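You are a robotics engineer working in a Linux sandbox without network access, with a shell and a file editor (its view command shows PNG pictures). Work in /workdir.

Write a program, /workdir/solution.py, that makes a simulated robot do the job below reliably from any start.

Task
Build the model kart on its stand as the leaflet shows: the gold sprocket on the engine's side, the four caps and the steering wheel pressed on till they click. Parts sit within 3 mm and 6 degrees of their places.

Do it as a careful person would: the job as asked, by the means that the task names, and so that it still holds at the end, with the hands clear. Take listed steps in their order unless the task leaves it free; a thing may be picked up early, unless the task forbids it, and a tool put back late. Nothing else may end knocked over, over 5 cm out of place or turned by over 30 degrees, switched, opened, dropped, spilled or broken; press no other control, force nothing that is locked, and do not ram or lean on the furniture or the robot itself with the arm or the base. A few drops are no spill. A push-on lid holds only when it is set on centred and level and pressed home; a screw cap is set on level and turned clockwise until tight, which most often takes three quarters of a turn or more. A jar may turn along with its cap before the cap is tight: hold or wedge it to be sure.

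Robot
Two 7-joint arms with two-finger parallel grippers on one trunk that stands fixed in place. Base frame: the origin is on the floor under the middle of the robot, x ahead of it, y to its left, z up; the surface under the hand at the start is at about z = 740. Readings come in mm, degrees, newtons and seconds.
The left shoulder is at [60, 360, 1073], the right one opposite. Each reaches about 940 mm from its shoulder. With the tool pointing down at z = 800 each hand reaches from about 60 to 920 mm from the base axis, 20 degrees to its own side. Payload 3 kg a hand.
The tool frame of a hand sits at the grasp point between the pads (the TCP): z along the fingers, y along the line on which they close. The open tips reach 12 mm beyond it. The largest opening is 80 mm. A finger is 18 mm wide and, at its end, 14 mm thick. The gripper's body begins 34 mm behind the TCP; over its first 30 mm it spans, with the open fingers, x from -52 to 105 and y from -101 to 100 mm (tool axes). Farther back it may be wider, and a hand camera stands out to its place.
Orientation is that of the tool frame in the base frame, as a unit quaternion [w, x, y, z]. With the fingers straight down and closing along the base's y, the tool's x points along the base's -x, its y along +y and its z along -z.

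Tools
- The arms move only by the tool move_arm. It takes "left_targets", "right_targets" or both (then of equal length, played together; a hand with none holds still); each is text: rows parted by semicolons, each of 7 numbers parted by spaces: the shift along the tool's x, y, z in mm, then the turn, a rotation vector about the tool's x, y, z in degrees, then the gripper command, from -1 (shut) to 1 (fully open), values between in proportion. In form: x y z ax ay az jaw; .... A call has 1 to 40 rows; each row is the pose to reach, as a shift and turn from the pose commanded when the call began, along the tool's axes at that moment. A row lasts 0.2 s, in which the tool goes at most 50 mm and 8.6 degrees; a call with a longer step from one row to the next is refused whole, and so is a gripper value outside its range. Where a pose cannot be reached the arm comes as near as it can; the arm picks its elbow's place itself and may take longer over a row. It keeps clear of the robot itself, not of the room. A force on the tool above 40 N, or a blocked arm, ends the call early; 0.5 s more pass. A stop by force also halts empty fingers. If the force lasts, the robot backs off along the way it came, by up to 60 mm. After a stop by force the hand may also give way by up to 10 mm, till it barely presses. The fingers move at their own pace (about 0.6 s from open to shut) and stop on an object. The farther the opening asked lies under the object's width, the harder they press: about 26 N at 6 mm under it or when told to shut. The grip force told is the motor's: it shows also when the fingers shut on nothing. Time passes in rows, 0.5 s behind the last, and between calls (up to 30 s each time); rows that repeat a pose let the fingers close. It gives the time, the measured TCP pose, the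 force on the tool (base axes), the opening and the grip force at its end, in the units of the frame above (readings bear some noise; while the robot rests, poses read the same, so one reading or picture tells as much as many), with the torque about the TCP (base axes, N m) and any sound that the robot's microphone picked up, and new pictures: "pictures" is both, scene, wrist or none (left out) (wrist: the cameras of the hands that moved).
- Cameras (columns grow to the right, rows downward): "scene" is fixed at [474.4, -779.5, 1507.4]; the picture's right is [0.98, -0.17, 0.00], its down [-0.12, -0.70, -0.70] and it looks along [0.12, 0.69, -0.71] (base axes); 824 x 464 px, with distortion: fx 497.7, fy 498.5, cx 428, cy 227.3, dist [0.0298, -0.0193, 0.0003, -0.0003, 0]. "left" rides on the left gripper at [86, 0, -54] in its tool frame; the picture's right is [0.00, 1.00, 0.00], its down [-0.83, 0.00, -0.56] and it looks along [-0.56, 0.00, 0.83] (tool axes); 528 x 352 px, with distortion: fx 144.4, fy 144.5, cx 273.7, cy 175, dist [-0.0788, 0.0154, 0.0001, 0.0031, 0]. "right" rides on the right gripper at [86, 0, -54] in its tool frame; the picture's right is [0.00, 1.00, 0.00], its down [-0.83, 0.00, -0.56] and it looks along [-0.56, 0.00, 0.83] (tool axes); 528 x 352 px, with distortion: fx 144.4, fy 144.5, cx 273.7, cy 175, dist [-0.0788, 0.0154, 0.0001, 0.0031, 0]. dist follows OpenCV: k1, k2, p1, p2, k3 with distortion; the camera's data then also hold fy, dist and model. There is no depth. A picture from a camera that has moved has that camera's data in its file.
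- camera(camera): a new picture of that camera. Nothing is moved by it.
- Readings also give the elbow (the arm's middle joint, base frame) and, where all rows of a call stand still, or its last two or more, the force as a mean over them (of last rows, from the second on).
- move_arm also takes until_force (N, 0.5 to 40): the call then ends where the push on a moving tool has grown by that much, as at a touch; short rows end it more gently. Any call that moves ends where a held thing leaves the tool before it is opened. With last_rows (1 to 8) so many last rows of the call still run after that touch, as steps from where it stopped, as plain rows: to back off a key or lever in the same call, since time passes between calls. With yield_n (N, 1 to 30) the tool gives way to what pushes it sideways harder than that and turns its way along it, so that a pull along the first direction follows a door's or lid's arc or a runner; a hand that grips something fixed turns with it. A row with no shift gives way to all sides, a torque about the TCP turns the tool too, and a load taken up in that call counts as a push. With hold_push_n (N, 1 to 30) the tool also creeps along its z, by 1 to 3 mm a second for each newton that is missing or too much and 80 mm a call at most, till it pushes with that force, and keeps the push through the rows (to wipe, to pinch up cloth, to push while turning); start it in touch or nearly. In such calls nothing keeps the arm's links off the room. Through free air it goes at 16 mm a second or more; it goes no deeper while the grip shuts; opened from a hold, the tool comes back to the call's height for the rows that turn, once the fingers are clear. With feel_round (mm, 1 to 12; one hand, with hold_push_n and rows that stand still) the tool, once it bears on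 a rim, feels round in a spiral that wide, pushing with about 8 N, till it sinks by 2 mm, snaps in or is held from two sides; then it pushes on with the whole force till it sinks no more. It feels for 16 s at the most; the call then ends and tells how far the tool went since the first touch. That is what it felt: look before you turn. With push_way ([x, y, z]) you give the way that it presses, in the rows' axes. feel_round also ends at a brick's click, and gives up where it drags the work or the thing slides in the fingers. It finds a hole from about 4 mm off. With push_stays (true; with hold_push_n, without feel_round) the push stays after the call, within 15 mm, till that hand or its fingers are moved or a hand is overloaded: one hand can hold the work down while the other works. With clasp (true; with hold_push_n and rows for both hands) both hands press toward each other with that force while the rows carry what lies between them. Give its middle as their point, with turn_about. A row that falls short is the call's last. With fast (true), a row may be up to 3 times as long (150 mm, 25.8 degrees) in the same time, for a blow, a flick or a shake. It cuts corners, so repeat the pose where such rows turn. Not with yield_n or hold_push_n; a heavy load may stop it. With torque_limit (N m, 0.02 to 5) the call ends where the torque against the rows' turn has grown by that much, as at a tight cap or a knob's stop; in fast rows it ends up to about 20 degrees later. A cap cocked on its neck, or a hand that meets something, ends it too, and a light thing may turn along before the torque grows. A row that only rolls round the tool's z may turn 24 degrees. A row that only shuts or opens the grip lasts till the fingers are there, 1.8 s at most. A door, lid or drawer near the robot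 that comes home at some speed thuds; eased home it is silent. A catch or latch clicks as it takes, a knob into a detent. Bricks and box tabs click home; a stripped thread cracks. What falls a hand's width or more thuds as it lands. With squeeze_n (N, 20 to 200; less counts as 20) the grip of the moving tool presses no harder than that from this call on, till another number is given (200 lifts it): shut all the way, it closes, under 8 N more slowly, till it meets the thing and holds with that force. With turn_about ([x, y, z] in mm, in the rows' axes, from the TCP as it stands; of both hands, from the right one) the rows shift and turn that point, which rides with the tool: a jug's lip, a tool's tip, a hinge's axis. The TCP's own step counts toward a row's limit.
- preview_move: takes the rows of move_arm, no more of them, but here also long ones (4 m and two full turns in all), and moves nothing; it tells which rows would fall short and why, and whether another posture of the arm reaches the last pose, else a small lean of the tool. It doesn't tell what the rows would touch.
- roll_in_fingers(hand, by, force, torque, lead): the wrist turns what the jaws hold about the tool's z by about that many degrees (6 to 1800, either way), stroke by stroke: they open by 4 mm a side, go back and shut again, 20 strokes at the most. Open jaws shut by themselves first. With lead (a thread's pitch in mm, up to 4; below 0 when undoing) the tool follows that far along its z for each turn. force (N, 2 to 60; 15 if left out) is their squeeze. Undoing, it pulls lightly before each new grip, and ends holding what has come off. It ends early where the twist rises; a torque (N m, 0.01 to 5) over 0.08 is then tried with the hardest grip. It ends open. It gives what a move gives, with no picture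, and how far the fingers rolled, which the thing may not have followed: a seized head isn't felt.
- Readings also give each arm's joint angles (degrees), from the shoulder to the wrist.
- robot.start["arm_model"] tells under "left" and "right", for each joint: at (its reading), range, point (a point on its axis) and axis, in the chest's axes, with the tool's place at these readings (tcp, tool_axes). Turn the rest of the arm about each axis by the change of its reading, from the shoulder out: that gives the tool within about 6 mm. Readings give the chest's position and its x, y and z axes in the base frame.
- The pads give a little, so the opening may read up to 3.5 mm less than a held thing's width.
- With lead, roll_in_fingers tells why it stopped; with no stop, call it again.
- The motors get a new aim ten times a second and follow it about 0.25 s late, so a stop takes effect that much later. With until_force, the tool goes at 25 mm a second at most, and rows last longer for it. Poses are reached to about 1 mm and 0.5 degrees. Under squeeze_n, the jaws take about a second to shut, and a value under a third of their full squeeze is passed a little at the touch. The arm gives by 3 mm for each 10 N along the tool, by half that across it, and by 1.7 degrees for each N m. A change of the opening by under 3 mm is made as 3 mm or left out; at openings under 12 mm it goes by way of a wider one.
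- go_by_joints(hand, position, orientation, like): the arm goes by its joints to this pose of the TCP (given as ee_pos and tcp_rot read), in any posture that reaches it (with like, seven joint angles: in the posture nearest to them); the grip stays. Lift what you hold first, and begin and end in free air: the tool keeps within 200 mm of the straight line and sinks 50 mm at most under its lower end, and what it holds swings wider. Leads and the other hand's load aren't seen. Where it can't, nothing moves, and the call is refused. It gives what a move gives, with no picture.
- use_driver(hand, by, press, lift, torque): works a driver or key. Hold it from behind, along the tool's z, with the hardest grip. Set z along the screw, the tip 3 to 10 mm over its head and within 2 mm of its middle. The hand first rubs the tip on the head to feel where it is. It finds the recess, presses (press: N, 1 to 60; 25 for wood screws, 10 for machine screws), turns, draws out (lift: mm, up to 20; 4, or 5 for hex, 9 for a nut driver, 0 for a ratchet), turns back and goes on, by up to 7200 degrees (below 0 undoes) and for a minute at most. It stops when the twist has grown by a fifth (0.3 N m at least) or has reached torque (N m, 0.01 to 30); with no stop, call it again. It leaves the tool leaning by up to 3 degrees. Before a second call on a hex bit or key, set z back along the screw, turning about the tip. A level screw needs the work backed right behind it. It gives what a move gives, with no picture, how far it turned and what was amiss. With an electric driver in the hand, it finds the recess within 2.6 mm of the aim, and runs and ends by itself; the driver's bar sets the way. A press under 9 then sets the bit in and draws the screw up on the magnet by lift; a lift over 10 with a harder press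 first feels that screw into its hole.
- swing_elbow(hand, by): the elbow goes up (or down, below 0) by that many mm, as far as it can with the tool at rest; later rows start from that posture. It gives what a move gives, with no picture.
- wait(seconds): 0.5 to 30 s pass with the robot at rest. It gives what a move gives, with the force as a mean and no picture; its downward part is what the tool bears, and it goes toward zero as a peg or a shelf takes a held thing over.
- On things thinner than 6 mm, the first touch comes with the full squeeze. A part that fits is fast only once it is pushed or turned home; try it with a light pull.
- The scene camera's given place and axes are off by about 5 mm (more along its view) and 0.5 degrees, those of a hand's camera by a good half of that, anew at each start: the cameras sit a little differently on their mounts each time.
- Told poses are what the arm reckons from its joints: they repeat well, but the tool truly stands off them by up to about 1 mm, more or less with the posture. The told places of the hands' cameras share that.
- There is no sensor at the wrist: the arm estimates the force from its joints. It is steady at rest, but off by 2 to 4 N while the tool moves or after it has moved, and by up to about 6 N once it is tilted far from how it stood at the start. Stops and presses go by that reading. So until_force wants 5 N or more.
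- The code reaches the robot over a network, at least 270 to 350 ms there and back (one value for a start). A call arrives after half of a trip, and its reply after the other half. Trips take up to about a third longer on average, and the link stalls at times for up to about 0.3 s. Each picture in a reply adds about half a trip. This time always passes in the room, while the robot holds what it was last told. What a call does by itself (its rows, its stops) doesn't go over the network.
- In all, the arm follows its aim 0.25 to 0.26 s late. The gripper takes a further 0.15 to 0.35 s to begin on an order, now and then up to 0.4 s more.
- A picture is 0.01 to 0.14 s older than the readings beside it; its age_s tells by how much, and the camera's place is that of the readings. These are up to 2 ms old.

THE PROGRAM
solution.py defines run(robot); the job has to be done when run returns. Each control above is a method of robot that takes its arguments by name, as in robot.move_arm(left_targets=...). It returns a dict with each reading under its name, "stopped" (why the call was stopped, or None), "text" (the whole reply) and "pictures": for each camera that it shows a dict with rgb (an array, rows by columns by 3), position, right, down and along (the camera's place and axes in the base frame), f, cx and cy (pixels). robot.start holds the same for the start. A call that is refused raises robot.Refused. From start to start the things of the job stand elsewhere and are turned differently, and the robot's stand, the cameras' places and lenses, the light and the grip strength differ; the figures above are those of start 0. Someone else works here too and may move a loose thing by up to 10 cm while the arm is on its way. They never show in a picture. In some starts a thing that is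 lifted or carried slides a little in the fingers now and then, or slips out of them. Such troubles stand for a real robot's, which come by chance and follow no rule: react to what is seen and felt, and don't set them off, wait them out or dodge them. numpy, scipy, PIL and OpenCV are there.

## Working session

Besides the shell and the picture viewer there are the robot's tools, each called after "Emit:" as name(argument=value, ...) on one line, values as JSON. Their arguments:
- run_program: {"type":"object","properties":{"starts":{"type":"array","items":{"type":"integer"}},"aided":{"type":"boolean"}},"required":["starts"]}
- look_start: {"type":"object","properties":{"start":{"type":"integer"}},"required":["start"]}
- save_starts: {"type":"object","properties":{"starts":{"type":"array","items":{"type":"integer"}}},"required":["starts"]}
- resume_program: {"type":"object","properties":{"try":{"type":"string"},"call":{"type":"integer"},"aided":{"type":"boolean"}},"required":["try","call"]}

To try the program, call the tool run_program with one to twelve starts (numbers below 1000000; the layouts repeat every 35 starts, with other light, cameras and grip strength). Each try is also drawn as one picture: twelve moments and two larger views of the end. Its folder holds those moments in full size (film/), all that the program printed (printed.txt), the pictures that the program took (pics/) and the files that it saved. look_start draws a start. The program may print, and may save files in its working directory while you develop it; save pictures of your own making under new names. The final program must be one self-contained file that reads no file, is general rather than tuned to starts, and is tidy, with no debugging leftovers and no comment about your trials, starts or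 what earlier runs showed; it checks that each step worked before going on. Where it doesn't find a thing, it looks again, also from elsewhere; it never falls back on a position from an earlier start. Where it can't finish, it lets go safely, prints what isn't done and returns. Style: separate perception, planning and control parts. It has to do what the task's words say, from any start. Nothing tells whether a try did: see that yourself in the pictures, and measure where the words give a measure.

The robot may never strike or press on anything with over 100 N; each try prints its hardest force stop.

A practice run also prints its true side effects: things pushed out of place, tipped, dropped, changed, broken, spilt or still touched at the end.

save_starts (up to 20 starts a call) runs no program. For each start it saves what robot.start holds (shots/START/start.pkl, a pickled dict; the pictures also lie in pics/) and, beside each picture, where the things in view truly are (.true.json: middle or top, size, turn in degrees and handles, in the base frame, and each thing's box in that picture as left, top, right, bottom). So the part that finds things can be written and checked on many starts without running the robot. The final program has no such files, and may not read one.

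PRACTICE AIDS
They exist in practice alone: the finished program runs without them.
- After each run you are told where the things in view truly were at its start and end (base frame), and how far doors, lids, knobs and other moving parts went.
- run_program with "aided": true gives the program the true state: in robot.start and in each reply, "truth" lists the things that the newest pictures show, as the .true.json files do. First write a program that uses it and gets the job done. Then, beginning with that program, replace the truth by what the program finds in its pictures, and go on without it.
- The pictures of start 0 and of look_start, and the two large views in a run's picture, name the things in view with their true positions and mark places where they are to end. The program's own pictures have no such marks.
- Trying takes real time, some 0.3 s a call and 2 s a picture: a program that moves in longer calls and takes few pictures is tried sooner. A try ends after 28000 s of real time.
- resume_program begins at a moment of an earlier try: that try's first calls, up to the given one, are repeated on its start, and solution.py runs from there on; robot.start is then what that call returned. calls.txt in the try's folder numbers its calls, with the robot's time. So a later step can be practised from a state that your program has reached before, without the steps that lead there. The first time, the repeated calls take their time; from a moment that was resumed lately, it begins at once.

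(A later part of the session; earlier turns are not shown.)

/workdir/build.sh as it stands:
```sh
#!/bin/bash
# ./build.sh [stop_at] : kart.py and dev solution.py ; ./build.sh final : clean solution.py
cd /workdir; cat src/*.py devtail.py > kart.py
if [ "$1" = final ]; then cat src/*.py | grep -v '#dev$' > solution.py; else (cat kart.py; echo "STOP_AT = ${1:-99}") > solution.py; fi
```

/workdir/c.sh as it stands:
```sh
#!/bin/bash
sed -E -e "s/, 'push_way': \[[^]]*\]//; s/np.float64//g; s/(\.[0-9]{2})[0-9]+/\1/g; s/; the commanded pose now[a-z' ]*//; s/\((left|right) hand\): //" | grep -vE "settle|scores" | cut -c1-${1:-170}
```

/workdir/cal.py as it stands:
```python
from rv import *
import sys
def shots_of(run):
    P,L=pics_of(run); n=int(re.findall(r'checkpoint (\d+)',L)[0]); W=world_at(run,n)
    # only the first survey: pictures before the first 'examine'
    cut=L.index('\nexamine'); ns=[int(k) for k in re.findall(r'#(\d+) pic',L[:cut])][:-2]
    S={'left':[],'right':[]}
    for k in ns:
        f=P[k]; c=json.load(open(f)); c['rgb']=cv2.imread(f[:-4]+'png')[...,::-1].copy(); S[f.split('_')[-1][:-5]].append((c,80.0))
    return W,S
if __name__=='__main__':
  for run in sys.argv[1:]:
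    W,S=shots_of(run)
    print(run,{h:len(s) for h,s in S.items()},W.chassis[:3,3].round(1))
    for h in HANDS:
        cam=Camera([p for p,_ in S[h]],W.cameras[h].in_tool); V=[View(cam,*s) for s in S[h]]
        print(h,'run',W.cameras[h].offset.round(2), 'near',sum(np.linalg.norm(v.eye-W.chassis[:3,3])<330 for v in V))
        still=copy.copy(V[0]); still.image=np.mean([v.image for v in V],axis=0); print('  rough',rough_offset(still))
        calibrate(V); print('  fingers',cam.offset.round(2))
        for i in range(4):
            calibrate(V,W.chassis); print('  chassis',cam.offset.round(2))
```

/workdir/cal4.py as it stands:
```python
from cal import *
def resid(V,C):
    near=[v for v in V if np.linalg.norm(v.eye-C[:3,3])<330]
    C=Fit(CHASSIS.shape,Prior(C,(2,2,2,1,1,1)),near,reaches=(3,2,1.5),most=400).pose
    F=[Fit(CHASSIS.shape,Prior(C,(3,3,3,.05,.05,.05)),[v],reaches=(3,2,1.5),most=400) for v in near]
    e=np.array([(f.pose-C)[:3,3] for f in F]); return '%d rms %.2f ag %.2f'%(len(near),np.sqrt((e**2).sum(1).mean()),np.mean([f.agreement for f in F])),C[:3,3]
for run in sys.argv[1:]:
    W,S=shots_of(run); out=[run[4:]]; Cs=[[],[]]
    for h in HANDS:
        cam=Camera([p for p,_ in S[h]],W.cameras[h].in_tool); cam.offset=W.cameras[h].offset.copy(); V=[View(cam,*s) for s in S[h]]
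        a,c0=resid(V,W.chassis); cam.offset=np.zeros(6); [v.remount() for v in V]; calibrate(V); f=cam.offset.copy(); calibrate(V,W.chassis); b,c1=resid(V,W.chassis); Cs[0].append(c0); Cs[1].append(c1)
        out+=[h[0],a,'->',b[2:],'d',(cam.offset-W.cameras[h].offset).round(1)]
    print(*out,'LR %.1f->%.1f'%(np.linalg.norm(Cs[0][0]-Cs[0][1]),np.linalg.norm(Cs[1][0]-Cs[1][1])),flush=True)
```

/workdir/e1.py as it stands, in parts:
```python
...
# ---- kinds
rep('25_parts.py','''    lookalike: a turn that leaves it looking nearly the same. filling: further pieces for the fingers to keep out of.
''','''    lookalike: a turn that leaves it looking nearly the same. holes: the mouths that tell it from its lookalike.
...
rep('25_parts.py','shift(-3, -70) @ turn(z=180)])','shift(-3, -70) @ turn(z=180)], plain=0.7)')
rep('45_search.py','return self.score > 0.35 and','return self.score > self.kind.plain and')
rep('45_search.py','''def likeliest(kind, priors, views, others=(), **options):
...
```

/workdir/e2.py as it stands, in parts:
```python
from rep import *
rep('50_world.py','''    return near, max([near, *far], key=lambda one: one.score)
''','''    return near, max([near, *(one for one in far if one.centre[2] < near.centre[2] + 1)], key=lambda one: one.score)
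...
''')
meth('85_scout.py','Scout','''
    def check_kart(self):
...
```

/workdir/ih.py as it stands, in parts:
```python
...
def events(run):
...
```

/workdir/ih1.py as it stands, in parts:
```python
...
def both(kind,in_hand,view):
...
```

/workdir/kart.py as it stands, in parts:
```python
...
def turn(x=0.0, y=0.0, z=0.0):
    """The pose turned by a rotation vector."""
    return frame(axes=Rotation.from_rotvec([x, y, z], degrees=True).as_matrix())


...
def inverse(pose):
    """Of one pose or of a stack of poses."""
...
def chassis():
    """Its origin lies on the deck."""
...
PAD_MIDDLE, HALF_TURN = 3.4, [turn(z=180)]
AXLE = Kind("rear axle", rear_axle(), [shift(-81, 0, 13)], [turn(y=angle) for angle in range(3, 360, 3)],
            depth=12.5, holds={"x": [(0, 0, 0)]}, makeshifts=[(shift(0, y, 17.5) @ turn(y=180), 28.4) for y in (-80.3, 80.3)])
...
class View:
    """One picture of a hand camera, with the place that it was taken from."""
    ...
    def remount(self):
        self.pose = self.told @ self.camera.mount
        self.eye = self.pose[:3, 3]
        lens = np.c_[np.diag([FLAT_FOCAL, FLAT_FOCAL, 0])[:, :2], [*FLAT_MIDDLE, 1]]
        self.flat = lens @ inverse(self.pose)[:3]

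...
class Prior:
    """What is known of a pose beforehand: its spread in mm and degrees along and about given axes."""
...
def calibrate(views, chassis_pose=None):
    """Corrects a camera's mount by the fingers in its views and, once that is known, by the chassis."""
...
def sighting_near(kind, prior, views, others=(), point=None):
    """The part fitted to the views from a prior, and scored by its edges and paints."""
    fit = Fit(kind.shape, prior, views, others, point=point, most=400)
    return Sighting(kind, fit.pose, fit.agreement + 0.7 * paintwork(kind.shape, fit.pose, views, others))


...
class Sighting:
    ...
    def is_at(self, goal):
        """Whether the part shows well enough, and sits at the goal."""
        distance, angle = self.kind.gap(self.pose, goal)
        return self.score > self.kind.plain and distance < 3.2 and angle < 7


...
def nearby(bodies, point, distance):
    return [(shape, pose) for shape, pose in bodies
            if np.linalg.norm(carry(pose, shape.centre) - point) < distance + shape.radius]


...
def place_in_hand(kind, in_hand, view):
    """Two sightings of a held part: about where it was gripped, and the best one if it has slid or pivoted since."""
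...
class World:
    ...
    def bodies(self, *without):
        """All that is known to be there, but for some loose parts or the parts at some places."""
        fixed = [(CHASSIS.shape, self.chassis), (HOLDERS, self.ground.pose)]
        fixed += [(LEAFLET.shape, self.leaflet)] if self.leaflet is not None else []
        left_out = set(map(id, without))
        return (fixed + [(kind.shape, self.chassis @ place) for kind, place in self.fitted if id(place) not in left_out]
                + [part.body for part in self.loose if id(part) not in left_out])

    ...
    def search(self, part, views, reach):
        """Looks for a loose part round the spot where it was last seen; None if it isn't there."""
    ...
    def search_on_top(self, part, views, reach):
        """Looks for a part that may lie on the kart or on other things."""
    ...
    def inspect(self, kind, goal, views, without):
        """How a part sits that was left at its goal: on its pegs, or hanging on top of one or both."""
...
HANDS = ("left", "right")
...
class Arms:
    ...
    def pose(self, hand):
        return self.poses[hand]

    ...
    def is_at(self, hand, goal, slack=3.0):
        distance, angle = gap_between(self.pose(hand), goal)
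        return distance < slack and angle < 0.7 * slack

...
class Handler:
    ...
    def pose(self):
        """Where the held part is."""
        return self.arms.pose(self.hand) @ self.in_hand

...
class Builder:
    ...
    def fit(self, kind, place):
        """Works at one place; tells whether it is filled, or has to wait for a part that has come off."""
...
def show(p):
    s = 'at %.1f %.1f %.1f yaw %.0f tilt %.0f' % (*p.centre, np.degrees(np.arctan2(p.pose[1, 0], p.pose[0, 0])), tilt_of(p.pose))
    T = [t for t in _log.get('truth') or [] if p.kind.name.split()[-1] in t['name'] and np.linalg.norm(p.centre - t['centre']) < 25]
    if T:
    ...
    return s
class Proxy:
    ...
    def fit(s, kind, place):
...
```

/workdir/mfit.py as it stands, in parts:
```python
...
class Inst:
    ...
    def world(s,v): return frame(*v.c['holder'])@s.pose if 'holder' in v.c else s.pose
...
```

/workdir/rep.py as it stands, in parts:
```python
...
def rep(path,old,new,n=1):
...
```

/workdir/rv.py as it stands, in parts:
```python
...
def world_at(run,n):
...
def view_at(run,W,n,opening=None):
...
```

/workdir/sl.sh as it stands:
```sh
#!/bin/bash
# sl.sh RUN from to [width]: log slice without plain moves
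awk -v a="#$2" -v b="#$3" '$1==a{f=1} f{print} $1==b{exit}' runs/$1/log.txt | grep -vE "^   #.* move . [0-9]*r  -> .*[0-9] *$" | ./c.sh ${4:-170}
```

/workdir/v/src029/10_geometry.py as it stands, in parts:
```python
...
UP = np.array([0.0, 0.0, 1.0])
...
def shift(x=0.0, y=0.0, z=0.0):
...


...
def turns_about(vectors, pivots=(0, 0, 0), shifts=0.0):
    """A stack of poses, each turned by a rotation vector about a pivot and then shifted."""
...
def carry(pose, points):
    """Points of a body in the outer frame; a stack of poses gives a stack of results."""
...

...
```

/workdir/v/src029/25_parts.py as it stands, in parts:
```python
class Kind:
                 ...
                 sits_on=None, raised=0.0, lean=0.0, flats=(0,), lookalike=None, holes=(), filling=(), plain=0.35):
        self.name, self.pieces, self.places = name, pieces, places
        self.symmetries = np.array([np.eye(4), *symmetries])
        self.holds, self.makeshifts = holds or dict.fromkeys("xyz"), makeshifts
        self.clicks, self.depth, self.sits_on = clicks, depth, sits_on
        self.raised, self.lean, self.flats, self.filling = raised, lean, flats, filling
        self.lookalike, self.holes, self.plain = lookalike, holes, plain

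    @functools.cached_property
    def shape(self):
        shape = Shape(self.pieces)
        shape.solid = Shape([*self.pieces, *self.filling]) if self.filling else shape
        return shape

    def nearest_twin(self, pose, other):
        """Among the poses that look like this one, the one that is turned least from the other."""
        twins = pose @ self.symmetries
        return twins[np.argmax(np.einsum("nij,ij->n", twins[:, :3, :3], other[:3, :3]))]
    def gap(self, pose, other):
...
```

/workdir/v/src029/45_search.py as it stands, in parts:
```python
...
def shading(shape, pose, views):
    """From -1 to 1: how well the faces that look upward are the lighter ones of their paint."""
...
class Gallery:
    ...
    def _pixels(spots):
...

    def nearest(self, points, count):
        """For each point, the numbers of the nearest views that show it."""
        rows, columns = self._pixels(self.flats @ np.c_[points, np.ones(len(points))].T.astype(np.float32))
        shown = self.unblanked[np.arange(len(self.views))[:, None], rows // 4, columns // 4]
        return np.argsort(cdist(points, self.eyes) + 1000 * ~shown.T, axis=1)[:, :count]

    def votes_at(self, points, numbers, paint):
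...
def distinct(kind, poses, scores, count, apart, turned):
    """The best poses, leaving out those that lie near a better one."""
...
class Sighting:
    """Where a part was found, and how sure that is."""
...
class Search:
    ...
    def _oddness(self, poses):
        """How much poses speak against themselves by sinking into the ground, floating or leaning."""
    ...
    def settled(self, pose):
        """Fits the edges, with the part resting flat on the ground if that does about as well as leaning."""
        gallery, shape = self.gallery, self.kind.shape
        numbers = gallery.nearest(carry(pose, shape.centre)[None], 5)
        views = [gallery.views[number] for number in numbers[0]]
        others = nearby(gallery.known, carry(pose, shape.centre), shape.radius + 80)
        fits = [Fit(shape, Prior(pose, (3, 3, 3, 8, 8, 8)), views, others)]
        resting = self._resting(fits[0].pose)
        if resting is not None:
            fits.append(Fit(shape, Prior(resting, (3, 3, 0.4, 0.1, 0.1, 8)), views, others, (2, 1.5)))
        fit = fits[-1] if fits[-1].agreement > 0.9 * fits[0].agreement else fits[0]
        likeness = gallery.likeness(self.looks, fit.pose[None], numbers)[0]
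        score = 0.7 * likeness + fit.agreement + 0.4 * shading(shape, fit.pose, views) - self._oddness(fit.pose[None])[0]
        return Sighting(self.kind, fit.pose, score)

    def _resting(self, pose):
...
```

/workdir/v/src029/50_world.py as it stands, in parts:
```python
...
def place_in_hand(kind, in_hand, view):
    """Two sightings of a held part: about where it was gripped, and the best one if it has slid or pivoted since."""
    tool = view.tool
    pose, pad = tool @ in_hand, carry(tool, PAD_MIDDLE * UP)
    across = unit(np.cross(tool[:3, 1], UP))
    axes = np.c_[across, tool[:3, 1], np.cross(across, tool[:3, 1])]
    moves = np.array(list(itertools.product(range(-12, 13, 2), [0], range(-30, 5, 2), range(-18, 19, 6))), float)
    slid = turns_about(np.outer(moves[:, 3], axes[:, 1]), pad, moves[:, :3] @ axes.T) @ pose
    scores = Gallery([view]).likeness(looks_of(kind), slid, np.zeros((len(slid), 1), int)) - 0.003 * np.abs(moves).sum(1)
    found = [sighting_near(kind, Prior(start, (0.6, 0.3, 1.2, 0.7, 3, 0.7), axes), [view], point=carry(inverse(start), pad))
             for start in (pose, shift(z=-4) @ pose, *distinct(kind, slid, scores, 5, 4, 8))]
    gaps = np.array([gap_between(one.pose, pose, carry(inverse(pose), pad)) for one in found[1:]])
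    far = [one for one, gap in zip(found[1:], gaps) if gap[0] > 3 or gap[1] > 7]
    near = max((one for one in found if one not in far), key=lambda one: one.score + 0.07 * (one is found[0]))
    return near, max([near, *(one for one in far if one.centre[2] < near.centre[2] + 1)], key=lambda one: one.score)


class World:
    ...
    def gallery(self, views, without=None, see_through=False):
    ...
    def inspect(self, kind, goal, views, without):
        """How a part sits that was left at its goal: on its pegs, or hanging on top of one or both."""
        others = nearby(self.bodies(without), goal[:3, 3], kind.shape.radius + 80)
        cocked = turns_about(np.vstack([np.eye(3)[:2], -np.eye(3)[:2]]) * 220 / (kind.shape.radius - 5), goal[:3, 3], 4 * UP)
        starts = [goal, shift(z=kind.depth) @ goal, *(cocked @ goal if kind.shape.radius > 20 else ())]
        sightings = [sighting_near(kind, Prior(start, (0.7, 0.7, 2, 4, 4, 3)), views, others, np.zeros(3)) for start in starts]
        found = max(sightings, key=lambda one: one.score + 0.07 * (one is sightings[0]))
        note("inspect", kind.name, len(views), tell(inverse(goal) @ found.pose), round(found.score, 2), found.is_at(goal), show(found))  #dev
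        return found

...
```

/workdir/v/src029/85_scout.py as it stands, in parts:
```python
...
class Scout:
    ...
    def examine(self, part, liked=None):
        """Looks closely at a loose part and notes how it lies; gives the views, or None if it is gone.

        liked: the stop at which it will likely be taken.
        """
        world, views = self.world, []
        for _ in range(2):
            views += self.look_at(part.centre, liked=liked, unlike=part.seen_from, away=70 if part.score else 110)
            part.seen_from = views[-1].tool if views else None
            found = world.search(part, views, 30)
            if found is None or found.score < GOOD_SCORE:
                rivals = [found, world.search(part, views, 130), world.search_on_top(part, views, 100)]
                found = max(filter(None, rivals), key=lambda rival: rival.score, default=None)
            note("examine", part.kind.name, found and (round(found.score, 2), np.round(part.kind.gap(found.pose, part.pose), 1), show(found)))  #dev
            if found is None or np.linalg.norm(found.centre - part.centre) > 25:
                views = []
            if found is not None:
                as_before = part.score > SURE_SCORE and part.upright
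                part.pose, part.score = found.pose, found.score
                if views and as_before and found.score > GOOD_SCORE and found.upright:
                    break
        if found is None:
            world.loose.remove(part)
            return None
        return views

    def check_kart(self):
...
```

```bash
cd /workdir; grep -nE "^(examine|in hand|inspect|plan|confirm|aim|down|replanning)|pic " runs/029_start114/log.txt | sed -n 30,62p | cut -c1-200; grep -n "def rear_axle" -A22 src/20_kit.py; cat src/99* devtail* 2>/dev/null | head -60
```

```text
91:   #62 pic r
94:   #64 pic r
97:   #66 pic r
107:   #69 pic l
110:   #71 pic l
112:examine rear axle (1.25, array([0.7, 0.1]), 'at 590.9 83.2 770.4 yaw -90 tilt 0 TRUE  axle [ 2.1  1.8 -0.4] yaw -90.0 tilt 0')
113:plan rear axle ('left', True, False, 1.5, 12.160956006773631, 26.16095600677363, 19.16095600677363, '[590.9 83.2 773.8 | -180.0 0.2 0.4]', '[-0.0 0.0 -3.4 | 0.0 0.0 90.0]')
115:   #73 pic l
117:confirm [0.7 0.0 -0.0 | -1.9 0.2 1.0] 0.19 [0.0 0.1 0.3 | 0.4 -0.0 -0.0] 0.4 at 590.9 83.2 770.1 yaw 90 tilt 179 TRUE  axle [ 2.1  1.8 -0.1] yaw -90.0 tilt 0
124:   #76 pic l
127:   #78 pic l
129:examine rear axle (1.17, array([4.2, 0.4]), 'at 594.7 84.9 770.4 yaw -90 tilt 0 TRUE  axle [-1.7  0.1 -0.4] yaw -90.0 tilt 0')
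130:plan rear axle ('left', True, False, 1.5, 12.160956006773631, 26.16095600677363, 19.16095600677363, '[594.6 84.9 773.8 | 0.1 179.8 -0.0]', '[0.0 0.0 3.4 | 127.3 -127.3 -0.0]')
132:   #80 pic l
134:confirm [0.5 -0.5 -1.8 | -0.6 -0.1 -0.9] 0.22 [-0.1 -0.1 -0.4 | 0.5 -0.0 -0.1] 0.37 at 594.6 85.0 770.0 yaw -90 tilt 1 TRUE  axle [-1.6 -0.   0. ] yaw -90.0 tilt 0
141:   #85 pic l
143:in hand [2.6 -0.7 0.2 | 0.4 1.5 0.0] 1.16 at 591.7 84.5 809.1 yaw -90 tilt 1 TRUE  axle [ 1.3  1.5 -0.1] yaw -90.0 tilt 2
144:replanning 3.1902227677311727 1.5905797039276206
154:   #93 pic l
157:   #95 pic l
159:examine rear axle (1.33, array([3. , 0.9]), 'at 636.8 141.8 770.3 yaw -30 tilt 0 TRUE  axle [ 0.2 -1.8 -0.3] yaw -30.0 tilt 0')
161:   #97 pic l
164:   #99 pic l
166:examine rear axle (0.95, array([0.4, 0.2]), 'at 637.1 141.6 770.3 yaw -30 tilt 0 TRUE  axle [-0.1 -1.6 -0.3] yaw -30.0 tilt 0')
167:plan rear axle ('left', True, False, 1.5, 12.160956006773631, 26.16095600677363, 19.16095600677363, '[637.1 141.6 773.7 | -89.8 155.8 0.2]', '[0.0 0.0 3.4 | 127.3 -127.3 -0.0]')
169:   #101 pic l
171:confirm [1.0 -3.3 -0.9 | -0.8 0.2 -0.2] 0.62 [0.2 -0.1 -0.1 | 0.3 0.0 0.1] 0.32 at 637.2 141.4 770.2 yaw -30 tilt 0 TRUE  axle [-0.2 -1.4 -0.2] yaw -30.0 tilt 0
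175:   #103 pic l
178:   #105 pic l
180:examine rear axle (1.37, array([160.2,   0.2]), 'at 717.0 280.4 770.8 yaw -30 tilt 0')
182:   #107 pic l
185:   #109 pic l
187:examine rear axle (1.18, array([164.2, 179.7]), 'at 636.6 137.2 770.8 yaw 150 tilt 0 TRUE  axle [ 0.4  2.8 -0.8] yaw -30.0 tilt 0')
9:def rear_axle():
10-    tyre = [(66.3, 17), (67.5, 19), (71, 20), (89.3, 20), (93, 19), (94.2, 17)]
11-    return [rod(STEEL, "y", [(-66, 2.9), (66, 2.9)], sides=16),
12-            rod(STEEL, "y", [(-11, 6.2), (11, 6.2)], sides=16),
13-            rod(GOLD, "y", [(-30.1, 11.9), (-26.2, 11.9)]),
14-            rod(BLACK, "y", [(26.2, 9.7), (29, 9.7)]),
15-            *mirrored("y", rod(STEEL, "y", [(34.5, 5.6), (38.6, 5.6)], sides=16),
16-                      rod(BLACK, "y", tyre, sides=32),
17-                      rod(STEEL, "y", [(66.1, 11), (94.5, 11)]))]
18-
19-
20-def axle_cap():
21-    return [box(ORANGE, 15, 6, (0, 6.5)),
22-            prism(ORANGE, "y", 6, [(-14, 7.3), (14, 7.3), (-14, 9.2), (14, 9.2), (-7, 12), (7, 12)], 1)]
23-
24-
25-def front_wheel():
26-    tyre = [(14.5, 15), (16.3, 17.5), (21, 18), (28, 18), (32.7, 17.3), (34, 15)]
27-    return [box(GREY, 7, 7, (0, 14)),
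28-            box(STEEL, 3.4, 3.4, (-0.1, 14.1)),
29-            rod(STEEL, "y", [(7, 2.6), (15, 2.6)], (0, 0, 7), sides=12),
30-            rod(BLACK, "y", tyre, (0, 0, 7), sides=32),
31-            rod(STEEL, "y", [(14.3, 11), (34.2, 11)], (0, 0, 7))]


# ---- dev tail ----
import os, pickle, time, traceback, resource
_log = {}
def note(*a):
    if 'f' in _log: print(*a, file=_log['f'], flush=True)
def tell(p): return '[%.1f %.1f %.1f | %.1f %.1f %.1f]' % (*p[:3, 3], *rotvec(p))
def show(p):
    s = 'at %.1f %.1f %.1f yaw %.0f tilt %.0f' % (*p.centre, np.degrees(np.arctan2(p.pose[1, 0], p.pose[0, 0])), tilt_of(p.pose))
    T = [t for t in _log.get('truth') or [] if p.kind.name.split()[-1] in t['name'] and np.linalg.norm(p.centre - t['centre']) < 25]
    if T:
        t = min(T, key=lambda t: np.linalg.norm(p.centre - t['centre'])); s += ' TRUE %s %s yaw %s tilt %s' % (t['name'][-5:], np.round(t['centre'] - p.centre, 1), t['yaw'], t['tilt'])
    return s
class Proxy:
    def __init__(s, robot): s.robot, s.start, s.Refused, s.n = robot, robot.start, robot.Refused, 0
    def __getattr__(s, name):
        def call(**k):
            r = getattr(s.robot, name)(**k); s.n += 1; h = k.get('hand') or k.get('camera') or ('left' if 'left_targets' in k else 'right')
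            if r.get('truth'): _log['truth'] = r['truth']
            o = {a: b for a, b in k.items() if 'targets' not in a and a not in ('position', 'orientation', 'like', 'push_way')}
            rows = k.get(h + '_targets', '').count(';') + 1; extra = {a: b for a, b in r.items() if (a not in s.start or a == 'heard') and a != 'pictures' and 'joints allow' not in a and 'mean force' not in a and 'stopped in' not in a and 'stops so' not in a}
            if name != 'camera': note('   #%d t%.0f %s %s %dr %s -> %s F%s w%.1f %s %s' % (s.n, r['time'], name[:4], h[0], rows, o or '', r[h + '_ee_pos'], r[h + '_wrist_force'], r[h + '_grip_width'], (r['stopped'] or '').replace('the force on the tool changed by as much as was asked', 'TOUCH').replace('stopped in ', '')[:70], extra or ''))
            else: note('   #%d pic %s' % (s.n, h[0]))
            return r
        return call
def checkpoint(b):
    w = b.world; n = b.arms.robot.n
    pickle.dump(dict(n=n, cameras=w.cameras, chassis=w.chassis, ground=w.ground.pose, leaflet=w.leaflet, loose=[(p.kind.name, p.pose, p.score) for p in w.loose], fitted=[(k.name, p) for k, p in w.fitted], kin=b.arms.kinematics, asked=b.arms.asked, out=b.pilot.out) and
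        dict(n=n, cameras={h: {a: v for a, v in vars(c).items() if a != 'sources'} for h, c in w.cameras.items()}, chassis=w.chassis, ground=w.ground.pose, leaflet=w.leaflet, loose=[(p.kind.name, p.pose, p.score) for p in w.loose], fitted=[(k.name, p) for k, p in w.fitted], start=_log['start'], biases=b.arms.biases, asked=b.arms.asked, out=b.pilot.out), open('state%d.pkl' % n, 'wb'))
    note('== checkpoint', n, 'fitted', len(w.fitted), 'real %.0f cpu %.0f MB %.0f' % (time.time() - _log['t0'], time.process_time(), resource.getrusage(0).ru_maxrss / 1024))
def restore(w, d):
    K = {k.name: k for k in BUILD_ORDER}
    for h, c in d['cameras'].items():
        cam = w.cameras[h] = Camera.__new__(Camera); vars(cam).update(c)
        flat = (np.stack(np.meshgrid(*map(np.arange, FLAT_SIZE)), axis=-1) - FLAT_MIDDLE) / FLAT_FOCAL; cam.sources = cam.project(np.dstack([flat, np.ones(flat.shape[:2])])).astype(np.float32)
    w.chassis, w.ground, w.leaflet = d['chassis'], Ground(d['ground']), d['leaflet']; w.loose = [Sighting(K[n], p, s) for n, p, s in d['loose']]
    w.fitted = [(K[n], min(K[n].places, key=lambda q: np.abs(q - p).sum())) for n, p in d['fitted']]
Arms._pose0 = staticmethod(lambda r, h: frame(r[h + '_ee_pos'], Rotation.from_quat(np.roll(r[h + '_tcp_rot'], -1)).as_matrix()))
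Slip.__init__ = lambda s: note('SLIP')
_run, _first, _fit = run, Scout.first_survey, Builder.fit
def run(robot):
    _log.update(f=open('log.txt', 'w'), t0=time.time()); P = Proxy(robot); d = None
    if robot.start['time'] > 1:
        d = pickle.load(open(open('/workdir/resume.txt').read().strip(), 'rb')); P.n = d['n']; P.start = {**d['start'], **robot.start}; P.start['pictures'] = {h: dict(position=(m := Arms._pose0(P.start, h) @ d['cameras'][h]['in_tool'])[:3, 3], right=m[:3, 0], down=m[:3, 1], along=m[:3, 2]) for h in HANDS}
    _log['start'] = {k: P.start[k] for k in ('arm_model', 'chest position', 'chest axes')}
    def first(s):
        if d is None:
            _first(s); note('mounts', *(tell(m) for m in s.arms.mounts.values()), *(b.round(2) for b in s.arms.biases.values())); note('survey', tell(s.world.chassis), [(p.kind.name, round(p.score, 2), round(tilt_of(p.pose))) for p in s.world.loose if p.score < 1 or not p.upright], 'missing', [k.name for k in BUILD_ORDER if s.world.missing(k)]); checkpoint(s)
        else: restore(s.world, d); s.arms.asked, s.pilot.out, s.arms.biases = d['asked'], d['out'], d['biases']; s.arms.mounts = {h: c.in_tool for h, c in s.world.cameras.items()}; s.arms._read(s.arms.reply)
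    def fit(s, kind, place):
        if not any(k is kind and p is place for k, p in s.world.fitted):
            if len(s.world.fitted) >= STOP_AT: raise Trouble('dev stop')
            note('=====', kind.name); return _fit(s, kind, place)
    Scout.first_survey, Builder.fit = first, fit
    try: _run(P)
    except Exception: note(traceback.format_exc()); print(traceback.format_exc()[-600:])
    note('END real %.0f cpu %.0f' % (time.time() - _log['t0'], time.process_time()))
import numpy as _np; _np.set_printoptions(legacy='1.25')
```

```bash
cd /workdir && export OMP_NUM_THREADS=1 OPENBLAS_NUM_THREADS=1; python - <<'EOF'
from rep import *
rep('45_search.py','''    def nearest(self, points, count):
        """For each point, the numbers of the nearest views that show it."""
        rows, columns = self._pixels(self.flats @ np.c_[points, np.ones(len(points))].T.astype(np.float32))
        shown = self.unblanked[np.arange(len(self.views))[:, None], rows // 4, columns // 4]
        return np.argsort(cdist(points, self.eyes) + 1000 * ~shown.T, axis=1)[:, :count]
''','''    def shown(self, points):
        """For each point and each view, whether the point lies in its picture."""
        rows, columns = self._pixels(self.flats @ np.c_[points, np.ones(len(points))].T.astype(np.float32))
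        return self.unblanked[np.arange(len(self.views))[:, None], rows // 4, columns // 4].T

    def nearest(self, points, count):
        """For each point, the numbers of the nearest views that show it."""
        return np.argsort(cdist(points, self.eyes) + 1000 * ~self.shown(points), axis=1)[:, :count]
''')
rep('45_search.py','''        score = 0.7 * likeness + fit.agreement + 0.4 * shading(shape, fit.pose, views) - self._oddness(fit.pose[None])[0]
        return Sighting(self.kind, fit.pose, score)
''','''        unseen = 1 - gallery.shown(carry(fit.pose, np.linspace(shape.low, shape.high, 11)[1:-1])).any(1).mean()
        doubts = 0.8 * unseen + self._oddness(fit.pose[None])[0]
        return Sighting(self.kind, fit.pose, 0.7 * likeness + fit.agreement + 0.4 * shading(shape, fit.pose, views) - doubts)
''')
rep('85_scout.py','''        if found is None:
            world.loose.remove(part)
            return None
        return views
''','''        if found is None:
            world.loose.remove(part)
        return views or None
''')
rep('85_scout.py','''gives the views, or None if it is gone.''','''gives the views, or None if it isn't where they look.''')
rep('25_parts.py','''    @functools.cached_property
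    def long_way(self):''','''    def back_to_front(self, pose, point):
        """The pose turned half round about the part's upright axis through a point of it; none if that looks the same."""
        turned = pose @ turns_about([180 * UP], point)
        return turned if self.gap(turned[0], pose)[1] > 90 else []

    @functools.cached_property
    def long_way(self):''')
rep('50_world.py','''             for start in (pose, shift(z=-4) @ pose, *distinct(kind, slid, scores, 5, 4, 8))]''','''             for start in (pose, shift(z=-4) @ pose, *distinct(kind, slid, scores, 5, 4, 8),
                           *kind.back_to_front(pose, kind.shape.centre))]''')
rep('50_world.py','''        starts = [goal, shift(z=kind.depth) @ goal, *(cocked @ goal if kind.shape.radius > 20 else ())]''','''        starts = [goal, shift(z=kind.depth) @ goal, *(cocked @ goal if kind.shape.radius > 20 else ()),
                  *kind.back_to_front(goal, np.zeros(3))]''')
rep('50_world.py','''on its pegs, or hanging on top of one or both."""''','''on its pegs, hanging on top of one or both, or back to front."""''')
EOF
grep -n "def turns_about" -A14 src/10_geometry.py; ./build.sh; grep -nE "^(examine|in hand|inspect|plan|confirm|aim|down|replanning)|pic " runs/029_start114/log.txt | sed -n 63,80p | cut -c1-200
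```

```text
53:def turns_about(vectors, pivots=(0, 0, 0), shifts=0.0):
54-    """A stack of poses, each turned by a rotation vector about a pivot and then shifted."""
55-    poses = np.tile(np.eye(4), (len(vectors), 1, 1))
56-    poses[:, :3, :3] = Rotation.from_rotvec(vectors, degrees=True).as_matrix()
57-    pivots = np.broadcast_to(pivots, (len(vectors), 3))
58-    poses[:, :3, 3] = pivots - np.einsum("nij,nj->ni", poses[:, :3, :3], pivots) + shifts
59-    return poses
60-
61-
62-def inverse(pose):
63-    """Of one pose or of a stack of poses."""
64-    back = np.zeros_like(pose)
65-    back[..., :3, :3] = np.swapaxes(pose[..., :3, :3], -1, -2)
66-    back[..., :3, 3] = -np.einsum("...ji,...j->...i", pose[..., :3, :3], pose[..., :3, 3])
67-    back[..., 3, 3] = 1
188:plan rear axle ('left', True, False, 1.5, 12.160956006773631, 26.16095600677363, 19.16095600677363, '[636.6 137.2 774.2 | 155.6 90.5 -0.0]', '[0.0 0.0 3.4 | 127.3 -127.3 -0.0]')
190:   #111 pic l
192:confirm [1.0 -0.9 -0.3 | -2.0 0.3 -1.5] 0.18 [0.4 -0.2 -0.1 | -0.1 0.0 -0.6] 0.13 at 636.4 137.6 770.7 yaw 150 tilt 0 TRUE  axle [ 0.6  2.4 -0.7] yaw -30.0 tilt 0
199:   #116 pic l
201:in hand [0.3 -0.4 0.8 | 0.0 0.7 -0.5] 0.37 at 635.1 137.9 809.7 yaw 150 tilt 1 TRUE  axle [1.9 1.1 0.3] yaw -30.0 tilt 4 other 0.56 at 640.1 144.8 783.9 yaw 149 tilt 19
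203:   #118 pic l
205:in hand [0.2 -0.3 0.4 | 0.0 0.3 0.2] 0.36 at 545.2 -35.6 815.3 yaw -90 tilt 1 TRUE  axle [-1.2  1.6  0.7] yaw 90.0 tilt 4
207:   #120 pic l
209:in hand [0.3 -0.4 0.6 | -0.0 0.4 0.2] 0.31 at 544.5 -35.5 797.3 yaw -90 tilt 1 TRUE  axle [-0.5  1.5  0.7] yaw 90.0 tilt 5
211:aim [-1.2 1.2 16.6 | -0.1 -0.0 -0.0]
214:down [0.4 0.4 5.4]
217:down [ 0.1  3.3 -1. ]
220:   #127 pic l
222:inspect rear axle 1 [-0.0 1.3 -0.4 | -0.1 1.9 -0.1] 0.71 True at 544.4 -36.6 780.3 yaw -90 tilt 2 TRUE  axle [1.6 1.6 0.7] yaw 90.0 tilt 11
226:   #129 pic l
229:   #131 pic l
231:examine axle cap (1.63, array([0.8, 0.5]), 'at 454.8 316.4 747.6 yaw -84 tilt 0')
232:plan axle cap ('left', False, False, 2.3, 12.001112166202802, 26.0011121662028, 26.0011121662028, '[454.8 316.4 756.0 | -120.3 -133.9 0.0]', '[0.0 0.0 14.9 | -180.0 -0.0 0.0]')
```

```bash
cd /workdir && export OMP_NUM_THREADS=1 OPENBLAS_NUM_THREADS=1; cat ih.py | head -40; cat > rev.py <<'EOF'
from cal import *
run='029_start114'; W,S=shots_of(run)
for h in HANDS:
    cam=W.cameras[h]; V=[View(cam,*s) for s in S[h]]; cam.offset=np.zeros(6); [v.remount() for v in V]; calibrate(V); calibrate(V,W.chassis)
P=lambda x,y,z,yaw: shift(x,y,z)@turn(z=yaw)
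v=view_at(run,W,116)
for yaw in (150,-30):
    near,best=place_in_hand(AXLE,inverse(v.tool)@P(635.1,137.9,809.7,yaw),v); print('hand',yaw,round(near.score,2),round(best.score,2),show(best))
v=view_at(run,W,127); part=[p for p in W.loose if p.kind is AXLE][0]
for g in (W.chassis@AXLE.places[0],W.chassis@AXLE.places[0]@turn(z=180)):
    f=W.inspect(AXLE,g,[v],part); print('inspect',round(f.score,2),f.is_at(g),show(f))
for ns in ((103,105),(107,109)):
  for pose in (P(637,141.6,770.3,-30),P(717,280.4,770.8,-30)):
    part.pose=pose; vs=[view_at(run,W,n,80.) for n in ns]
    print(ns,[f and (round(f.score,2),show(f)) for f in (W.search(part,vs,30),W.search(part,vs,130),W.search_on_top(part,vs,100))])
EOF
python rev.py
```

```text
from rv import *
def untell(s):
    v=np.array(s.strip('[]').replace('|','').split(),float); return frame(v[:3])@turn(*v[3:])
def events(run):
    out=[]; k=g=n=None; i=0
    for l in open('runs/%s/log.txt'%run):
        if l.startswith('   #'): n=int(l.split()[0][1:])
        m=re.match(r'plan ([a-z ]*) \(',l)
        if m: k=KIND[m[1]]; g=inverse(untell(re.findall(r"'(\[[^']*\])'",l)[1])); i=0
        if l.startswith('hand over'): g=None
        if l.startswith('in hand') and g is not None:
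            t=re.findall(r' at (\S+) (\S+) (\S+) yaw.*TRUE \S* *\S* *\[(.*?)\]',l)
            out.append((n,k,g,i,np.array(t[0][:3],float)+np.array(t[0][3].split(),float) if t else None)); i+=1
    return out
RUNS=[d[5:] for d in sorted(glob.glob('runs/019*')+glob.glob('runs/020*'))]
hand 150 0.68 1.18 at 635.8 138.3 808.6 yaw -31 tilt 0
hand -30 1.18 1.18 at 635.8 138.3 808.6 yaw -31 tilt 0
inspect 0.92 False at 546.1 -35.8 779.3 yaw 90 tilt 0
inspect 0.92 True at 546.1 -35.8 779.3 yaw 90 tilt 0
(103, 105) [(1.2, 'at 636.3 139.5 768.9 yaw -30 tilt 0'), (1.2, 'at 636.3 139.5 768.9 yaw -30 tilt 0'), (1.2, 'at 636.3 139.5 769.0 yaw -30 tilt 0')]
(103, 105) [None, None, None]
(107, 109) [None, None, None]
(107, 109) [None, None, None]
```

```bash
cd /workdir && export OMP_NUM_THREADS=1 OPENBLAS_NUM_THREADS=1; cat > rev2.py <<'EOF'
from ih import *
import sys,collections
R=collections.defaultdict(list); H=collections.defaultdict(list)
for run in sys.argv[1:]:
    n=None
    for l in open('runs/%s/log.txt'%run):
        if l.startswith('   #'): n=int(l.split()[0][1:])
        m=re.match(r'inspect ([a-z ]*) 1 .* True at (\S+) (\S+) (\S+)',l)
        if m and len(KIND[m[1]].back_to_front(np.eye(4),np.zeros(3))):
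            k=KIND[m[1]]; W=world_at(run,n); v=view_at(run,W,n); c=np.array(m.groups()[1:],float)
            g=min((W.chassis@p for p in k.places),key=lambda g:np.linalg.norm(carry(g,k.shape.centre)-c))
            o=nearby(W.bodies(*W.loose),g[:3,3],k.shape.radius+80)
            s=[sighting_near(k,Prior(q,(0.7,0.7,2,4,4,3)),[v],o,np.zeros(3)).score for q in (g,g@turn(z=180))]; R[k.name].append(s[0]-s[1])
    for n,k,g,i,t in events(run):
        if i==0 and len(k.back_to_front(np.eye(4),np.zeros(3))):
            W=world_at(run,n); v=view_at(run,W,n); pad=carry(v.tool,PAD_MIDDLE*UP); p=v.tool@g
            s=[sighting_near(k,Prior(q,(1,1,1.2,1,3,1)),[v],point=carry(inverse(q),pad)).score for q in (p,k.back_to_front(p,k.shape.centre)[0])]; H[k.name].append(s[0]-s[1])
for k in H: print(k,'inspect',np.sort(R[k]).round(2)[:5],'hand',np.sort(H[k]).round(2)[:5])
EOF
(python rev2.py $(ls runs | grep ^028) > v/c1.txt 2>&1 &  python rev2.py $(ls runs | grep ^029) > v/c2.txt 2>&1; wait); cat v/c1.txt v/c2.txt | tr -s ' '
```

```text
rear axle inspect [0.04 0.06 0.06 0.07 0.13] hand [0.34 0.35 0.36 0.39 0.46]
front wheel inspect [0.62 0.74 0.74 0.76 0.8 ] hand [0.66 0.68 0.72 0.8 0.82]
seat inspect [0.24 0.53 0.81 0.95 1.04] hand [0.6 0.68 0.74 0.78 0.79]
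engine inspect [0.26 0.3 0.31 0.33 0.36] hand [0.43 0.54 0.59 0.65 0.67]
steering column inspect [0.83 0.96 0.97 0.99 1.03] hand [0.57 0.83 0.88 0.89 0.95]
steering wheel inspect [] hand [0.44 0.45 1.1 1.13 1.14]
nose cone inspect [0.59 0.7 0.73 0.76 0.79] hand [0.45 0.46 0.46 0.49 0.49]
number panel inspect [0.61 0.7 0.77 0.83 0.94] hand [0.43 0.6 0.61 0.7 0.74]
side pod inspect [1.13 1.27 1.3 1.3 1.3 ] hand [0.88 0.91 0.91 0.91 0.92]
rear axle inspect [-0.08 0.06 0.08 0.12 0.12] hand [-0.53 0.24 0.31 0.35 0.36]
front wheel inspect [0.62 0.71 0.79 0.83 0.83] hand [0.35 0.57 0.57 0.87 0.95]
seat inspect [0.04 0.09 0.5 0.54 0.59] hand [0.14 0.56 0.66 0.68 0.7 ]
engine inspect [0.25 0.3 0.32 0.34 0.34] hand [0.57 0.62 0.64 0.69 0.7 ]
steering column inspect [0.8 0.82 0.88 0.91 0.95] hand [0.79 0.89 0.92 0.92 0.94]
steering wheel inspect [] hand [0.41 1.06 1.08 1.08 1.08]
nose cone inspect [0.4 0.43 0.72 0.77 0.8 ] hand [0.41 0.42 0.42 0.43 0.44]
number panel inspect [0.75 0.78 0.93 0.96 0.97] hand [0.6 0.65 0.66 0.74 0.88]
side pod inspect [1.05 1.08 1.15 1.2 1.22] hand [0.66 0.83 0.84 0.85 0.86]
```

```bash
cd /workdir && grep -nE "^inspect side pod|^chassis" runs/029_start129/log.txt | tail -9 | cut -c1-220; echo; ./sl.sh 029_start138 160 182 190
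```

```text
878:chassis [0.1 0.8 0.2 | -0.1 -0.0 -0.0] 0.42 889
920:chassis [-0.3 1.5 0.3 | 0.0 -0.1 0.2] 0.26 1238
929:inspect side pod 1 [-0.1 -0.3 -0.4 | -0.5 -0.4 -0.1] 1.24 True at 769.6 -13.6 778.8 yaw -90 tilt 1 TRUE e pod [-0.6  0.6  0.2] yaw -90.0 tilt 0
961:chassis [0.5 1.1 -0.3 | 0.1 -0.1 0.1] 0.46 1101
970:inspect side pod 1 [0.2 -0.6 1.5 | 0.1 -0.3 0.0] 1.31 True at 623.1 -14.5 779.9 yaw 90 tilt 0 TRUE e pod [-1.1  1.5 -0.9] yaw 90.0 tilt 0
986:chassis [-0.3 -0.8 -0.7 | 0.3 0.1 -0.3] 0.36 4079
995:inspect side pod 4 [-0.2 2.3 -2.2 | -2.3 1.9 0.8] 1.11 False at 770.3 -14.4 776.2 yaw -90 tilt 3 TRUE e pod [-1.3  1.4  2.8] yaw -90.0 tilt 0
1003:inspect side pod 2 [-1.2 0.2 0.4 | 0.0 -0.2 0.4] 1.5 True at 767.7 -13.0 779.0 yaw -90 tilt 0 TRUE e pod [ 1.3 -0.   0. ] yaw -90.0 tilt 0
1004:inspect side pod 4 [0.2 -0.0 -0.8 | -0.8 1.4 1.0] 1.25 True at 620.5 -12.8 776.8 yaw 91 tilt 2 TRUE e pod [ 1.5 -0.2  2.2] yaw 90.0 tilt 0

   #160 pic l
examine axle cap (1.65, array([1.4, 2.9]), 'at 768.9 465.3 745.0 yaw -164 tilt 3 TRUE e cap [-0.9  0.7  2. ] yaw -165.0 tilt 0')
plan axle cap ('left', True, False, 2.1, 30.00, 44.00, 41.00, '[766.7 474.7 756.3 | -107.0 -141.2 0.4]', '[-0.0 -10.0 17.4 | 127.3 -127.3 -0.0]')
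   #162 pic l
confirm [0.3 0.1 -0.0 | 0.1 1.1 -0.6] 0.49 [0.1 0.0 0.1 | -0.1 1.2 -0.3] 0.63 at 768.7 465.3 745.1 yaw -165 tilt 2 TRUE e cap [-0.7  0.7  1.9] yaw -165.0 tilt 0
   #163 t366 move l 8r {'until_force': 7.0} -> [765.8, 474.6, 755.7] F[-0.5, -0.7, 0.3] w43.6  
reach True [0.1 0.2 0.6 | 0.1 0.3 0.0]
grip 29.4 30.00
   #165 t370 move l 6r {'until_force': 14.0} -> [765.4, 473.9, 772.5] F[0.9, -0.2, -1.1] w29.4  
   #167 pic l
in hand [0.0 0.0 -0.2 | -0.5 -0.5 0.3] 1.18 at 768.7 465.9 785.7 yaw -165 tilt 2 TRUE e cap [-0.7  0.1  1.3] yaw -165.0 tilt 0
   #169 pic l
in hand [0.0 0.0 0.3 | -0.1 0.3 0.0] 1.1 at 650.8 113.5 822.6 yaw 90 tilt 0 TRUE e cap [0.2 0.5 2.4] yaw 90.0 tilt 2
   #170 t379 move l 7r {'until_force': 10.5} -> [658.4, 114.8, 813.2] F[0.3, -0.3, 0.1] w29.4  
   #171 pic l
in hand [0.3 0.0 -0.0 | -0.1 -0.8 -0.1] 0.98 at 649.6 115.4 802.9 yaw 90 tilt 1 TRUE e cap [-0.6 -0.4  1.1] yaw 90.0 tilt 2
chassis [-0.3 0.9 -0.7 | -0.0 -0.2 0.0] 0.56 4188
aim [0.4 0.6 12.8 | 0.7 -0.5 0.0]
   #172 t381 move l 2r {'until_force': 7.0} -> [658.6, 113.7, 810.1] F[0.5, 0.4, 0.2] w29.4  
   #173 t383 move l 2r {'until_force': 7.0} -> [658.7, 115.5, 810.2] F[0.4, 0.3, 0.4] w29.4  
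   #174 t386 move l 17r {'until_force': 7.0} -> [659.0, 115.1, 802.1] F[-0.5, 0.4, 0.8] w29.4 row 12 TOUCH
down [-0.2 -0.3  1.2]
   #175 t389 move l 12r {'hold_push_n': 20} -> [659.2, 114.7, 801.8] F[-9.2, 2.9, 18.9] w29.4  
   #176 t393 move l 12r {'hold_push_n': 25} -> [659.4, 114.4, 801.4] F[-11.2, 3.8, 24.7] w29.4  
   #177 t395 move l 12r {'hold_push_n': 30} -> [660.7, 114.2, 797.2] F[0.1, 0.7, -1.1] w29.4 row 5 the force on the tool passed its limit at 40 N (the {'heard': 'snap'}
   #178 t396 move l 5r {'hold_push_n': 4} -> [660.7, 114.2, 797.2] F[-2.2, 2.2, 3.4] w29.5  
== checkpoint 180 fitted 3 real 504 cpu 75 MB 402
===== front wheel
make way? front wheel 1.1
```

```bash
cd /workdir && cat src/80_arms.py
```

```text
# ======================================================================================
# Control: the arms
# ======================================================================================

TOUCH, MOST_ROWS = 7.0, 40
SOUNDS = {"snap": 1, "click": 1, "pop": -1}


class Slip(Exception):
    """What a hand held has left its fingers or moved in them."""


class Arms:
    """Moves the hands and keeps the newest readings; clicks counts the push fits heard to go home and not to come off."""

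    def __init__(self, robot):
        self.robot = robot
        self.biases = dict.fromkeys(HANDS, np.zeros(3))
        self._read(robot.start)
        self.pairs = {hand: [(self.pose(hand), camera_pose(robot.start["pictures"][hand]))] for hand in HANDS}
        self.mounts = {hand: mount_of(self.pairs[hand])[0] for hand in HANDS}
        self.kinematics = {hand: Kinematics(robot.start, hand) for hand in HANDS}
        self.asked = dict.fromkeys(HANDS, FULL_OPENING)
        self.held_widths = {}
        self.clicks = 0

    def _read(self, reply):
        self.reply = reply
        self.poses = {hand: shift(*self.biases[hand]) @ self._told_pose(hand) for hand in HANDS}

    def _told_pose(self, hand):
        w, x, y, z = self.reply[hand + "_tcp_rot"]
        return frame(self.reply[hand + "_ee_pos"], Rotation.from_quat([x, y, z, w]).as_matrix())

    def _moved(self, hand, reply):
        self._read(reply)
        self.clicks += sum(change * reply.get("heard", "").count(sound) for sound, change in SOUNDS.items())
        if hand in self.held_widths and abs(self.opening(hand) - self.held_widths[hand]) > 3:
            self.held_widths[hand] = self.opening(hand)
            raise Slip
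        return not reply["stopped"]

    def align(self):
        """Brings the hands' readings into line with the told places of their cameras."""
        for hand in HANDS:
            self.mounts[hand], self.biases[hand] = mount_of(self.pairs[hand])
        self._read(self.reply)

    def pose(self, hand):
        return self.poses[hand]

    def opening(self, hand):
        return self.reply[hand + "_grip_width"]

    def joints(self, hand):
        return np.array(self.reply[hand + "_joint angles"])

    def is_at(self, hand, goal, slack=3.0):
        distance, angle = gap_between(self.pose(hand), goal)
        return distance < slack and angle < 0.7 * slack

    def _rows(self, hand, steps, **options):
        jaw = 2 * self.asked[hand] / FULL_OPENING - 1
        rows = np.c_[steps[:, :3, 3], rotvec(steps), np.full(len(steps), jaw)]
        text = "; ".join(" ".join(f"{value:.3f}" for value in row) for row in rows)
        return self._moved(hand, self.robot.move_arm(**{hand + "_targets": text}, **options))

    def glide(self, hand, *goals, step=42.0, swing=7.5, rest=0, **options):
        """Goes in straight lines through the goals and rests for some rows, unless something stops it."""
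        while goals:
            poses = in_steps([self.pose(hand), *goals], step, swing) + [goals[-1]] * rest
            poses, goals = poses[:MOST_ROWS], poses[MOST_ROWS:]
            if not self._rows(hand, inverse(self.pose(hand)) @ poses, **options) or not self.is_at(hand, poses[-1], 5):
                return

    def creep(self, hand, goal, step=4.0, force=TOUCH):
        """Goes slowly and stops at a touch; tells whether it got to the goal."""
        self.glide(hand, goal, step=step, swing=3, rest=1, until_force=force)
        return self.is_at(hand, goal, 2)

    def set_opening(self, hand, opening):
        self.held_widths.pop(hand, None)
        self.asked[hand] = opening
        self._rows(hand, np.eye(4)[None])

    def grip(self, hand, width):
        """Shuts the fingers; tells whether they hold something of that width."""
        self.set_opening(hand, 0)
        if -3 < self.opening(hand) - width < 2.5:
            self.held_widths[hand] = self.opening(hand)
        return hand in self.held_widths

    def push_down(self, hand, force, rows, **options):
        down = (self.pose(hand)[:3, :3].T @ -UP).tolist()
        self._rows(hand, np.array([np.eye(4)] * rows), hold_push_n=force, push_way=down, **options)

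    def go_by_joints(self, hand, goal):
        x, y, z, w = Rotation.from_matrix(goal[:3, :3]).as_quat()
        like = self.kinematics[hand].solve([goal])[0][0]
        try:
            self._moved(hand, self.robot.go_by_joints(hand=hand, position=goal[:3, 3].tolist(),
                                                      orientation=[w, x, y, z], like=like.tolist()))
        except self.robot.Refused:
            return False
        return self.is_at(hand, goal, 5)

    def is_mirrored(self, hand):
        """Whether the shoulder has turned round, which leaves its first joint little room."""
        return abs(self.joints(hand)[2]) > 100

    def raise_elbow(self, hand):
        """Takes the elbow back up if it has wandered to one side."""
        usual = self.kinematics[hand].solve([self.pose(hand)])[0][0]
        if abs(usual[4] - self.joints(hand)[4]) > 45:
            note("elbow", hand, usual.round(), self.joints(hand).round(), self.reply[hand + "_elbow"])  #dev
            with contextlib.suppress(self.robot.Refused):
                self._moved(hand, self.robot.swing_elbow(hand=hand, by=300))
            note("      now", self.joints(hand).round(), self.reply[hand + "_elbow"])  #dev

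    def shoot(self, hand):
        """A picture from a hand's camera, and the opening of its fingers."""
        picture = self.robot.camera(camera=hand)["pictures"][hand]
        self.pairs[hand].append((self._told_pose(hand), camera_pose(picture)))
        note("      settle", tell(inverse(self.poses[hand]) @ camera_pose(picture) @ inverse(self.mounts[hand])), picture["age_s"])  #dev
        self.poses[hand] = camera_pose(picture) @ inverse(self.mounts[hand])
        return picture, self.opening(hand)


class Pilot:
    """Takes the hands through free air; the one that isn't working is parked."""

    def __init__(self, arms, world):
        self.arms, self.world = arms, world
        self.out = set(HANDS)

    def planner(self, part=None, **options):
        return Planner(self.world, self.arms.kinematics, part, **options)

    def park(self, hand):
        """Takes an empty hand out of the way."""
        self._travel(hand, parking(hand), hand_probes(self.arms.opening(hand)))
        self.out.discard(hand)

    def go(self, hand, goal, load=np.zeros((0, 3)), alone=True):
        """Brings the hand, with the points of its load, to the goal; tells whether it got there."""
        for other in self.out - {hand} if alone else ():
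            self.park(other)
        self.out.add(hand)
        probes = np.vstack([hand_probes(self.arms.opening(hand)), finger_probes(np.array(self.arms.asked[hand])), load])
        return self._travel(hand, goal, probes)

    def _travel(self, hand, goal, probes):
        if self.arms.is_mirrored(hand):
            self._unwind(hand, goal)
        self.arms.raise_elbow(hand)
        return self._follow(hand, goal, probes) or (self._unwind(hand, goal) and self._follow(hand, goal, probes))

    def _follow(self, hand, goal, probes):
        arms = self.arms
        room = self.planner().room if self.world.chassis is not None else None
        arms.glide(hand, *route(arms.kinematics[hand], room, arms.pose(hand), arms.joints(hand), goal, probes), rest=1)
        return arms.is_at(hand, goal, 5)

    def _unwind(self, hand, goal):
        """Goes up into free air, and there by its joints into a posture that suits the goal."""
        note("go failed", hand, gap_between(self.arms.pose(hand), goal), self.arms.joints(hand))  #dev
        arms, kinematics = self.arms, self.arms.kinematics[hand]
        eased = shift(z=50) @ kinematics.eased(arms.pose(hand), arms.joints(hand))
        arms.glide(hand, eased, in_free_air(kinematics, eased))
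        return arms.pose(hand)[2, 3] > FREE_HEIGHT - 60 and arms.go_by_joints(hand, in_free_air(kinematics, goal))
```

```bash
cd /workdir && ./build.sh && python lint.py; ./build.sh; df -h /workdir | tail -1
```

```text
unused globals []
unused methods [] unused attrs []
unknown attrs ['append', 'values']
lines 2800 long []
/dev/vda        252G  5.3G   76G   7% /
```

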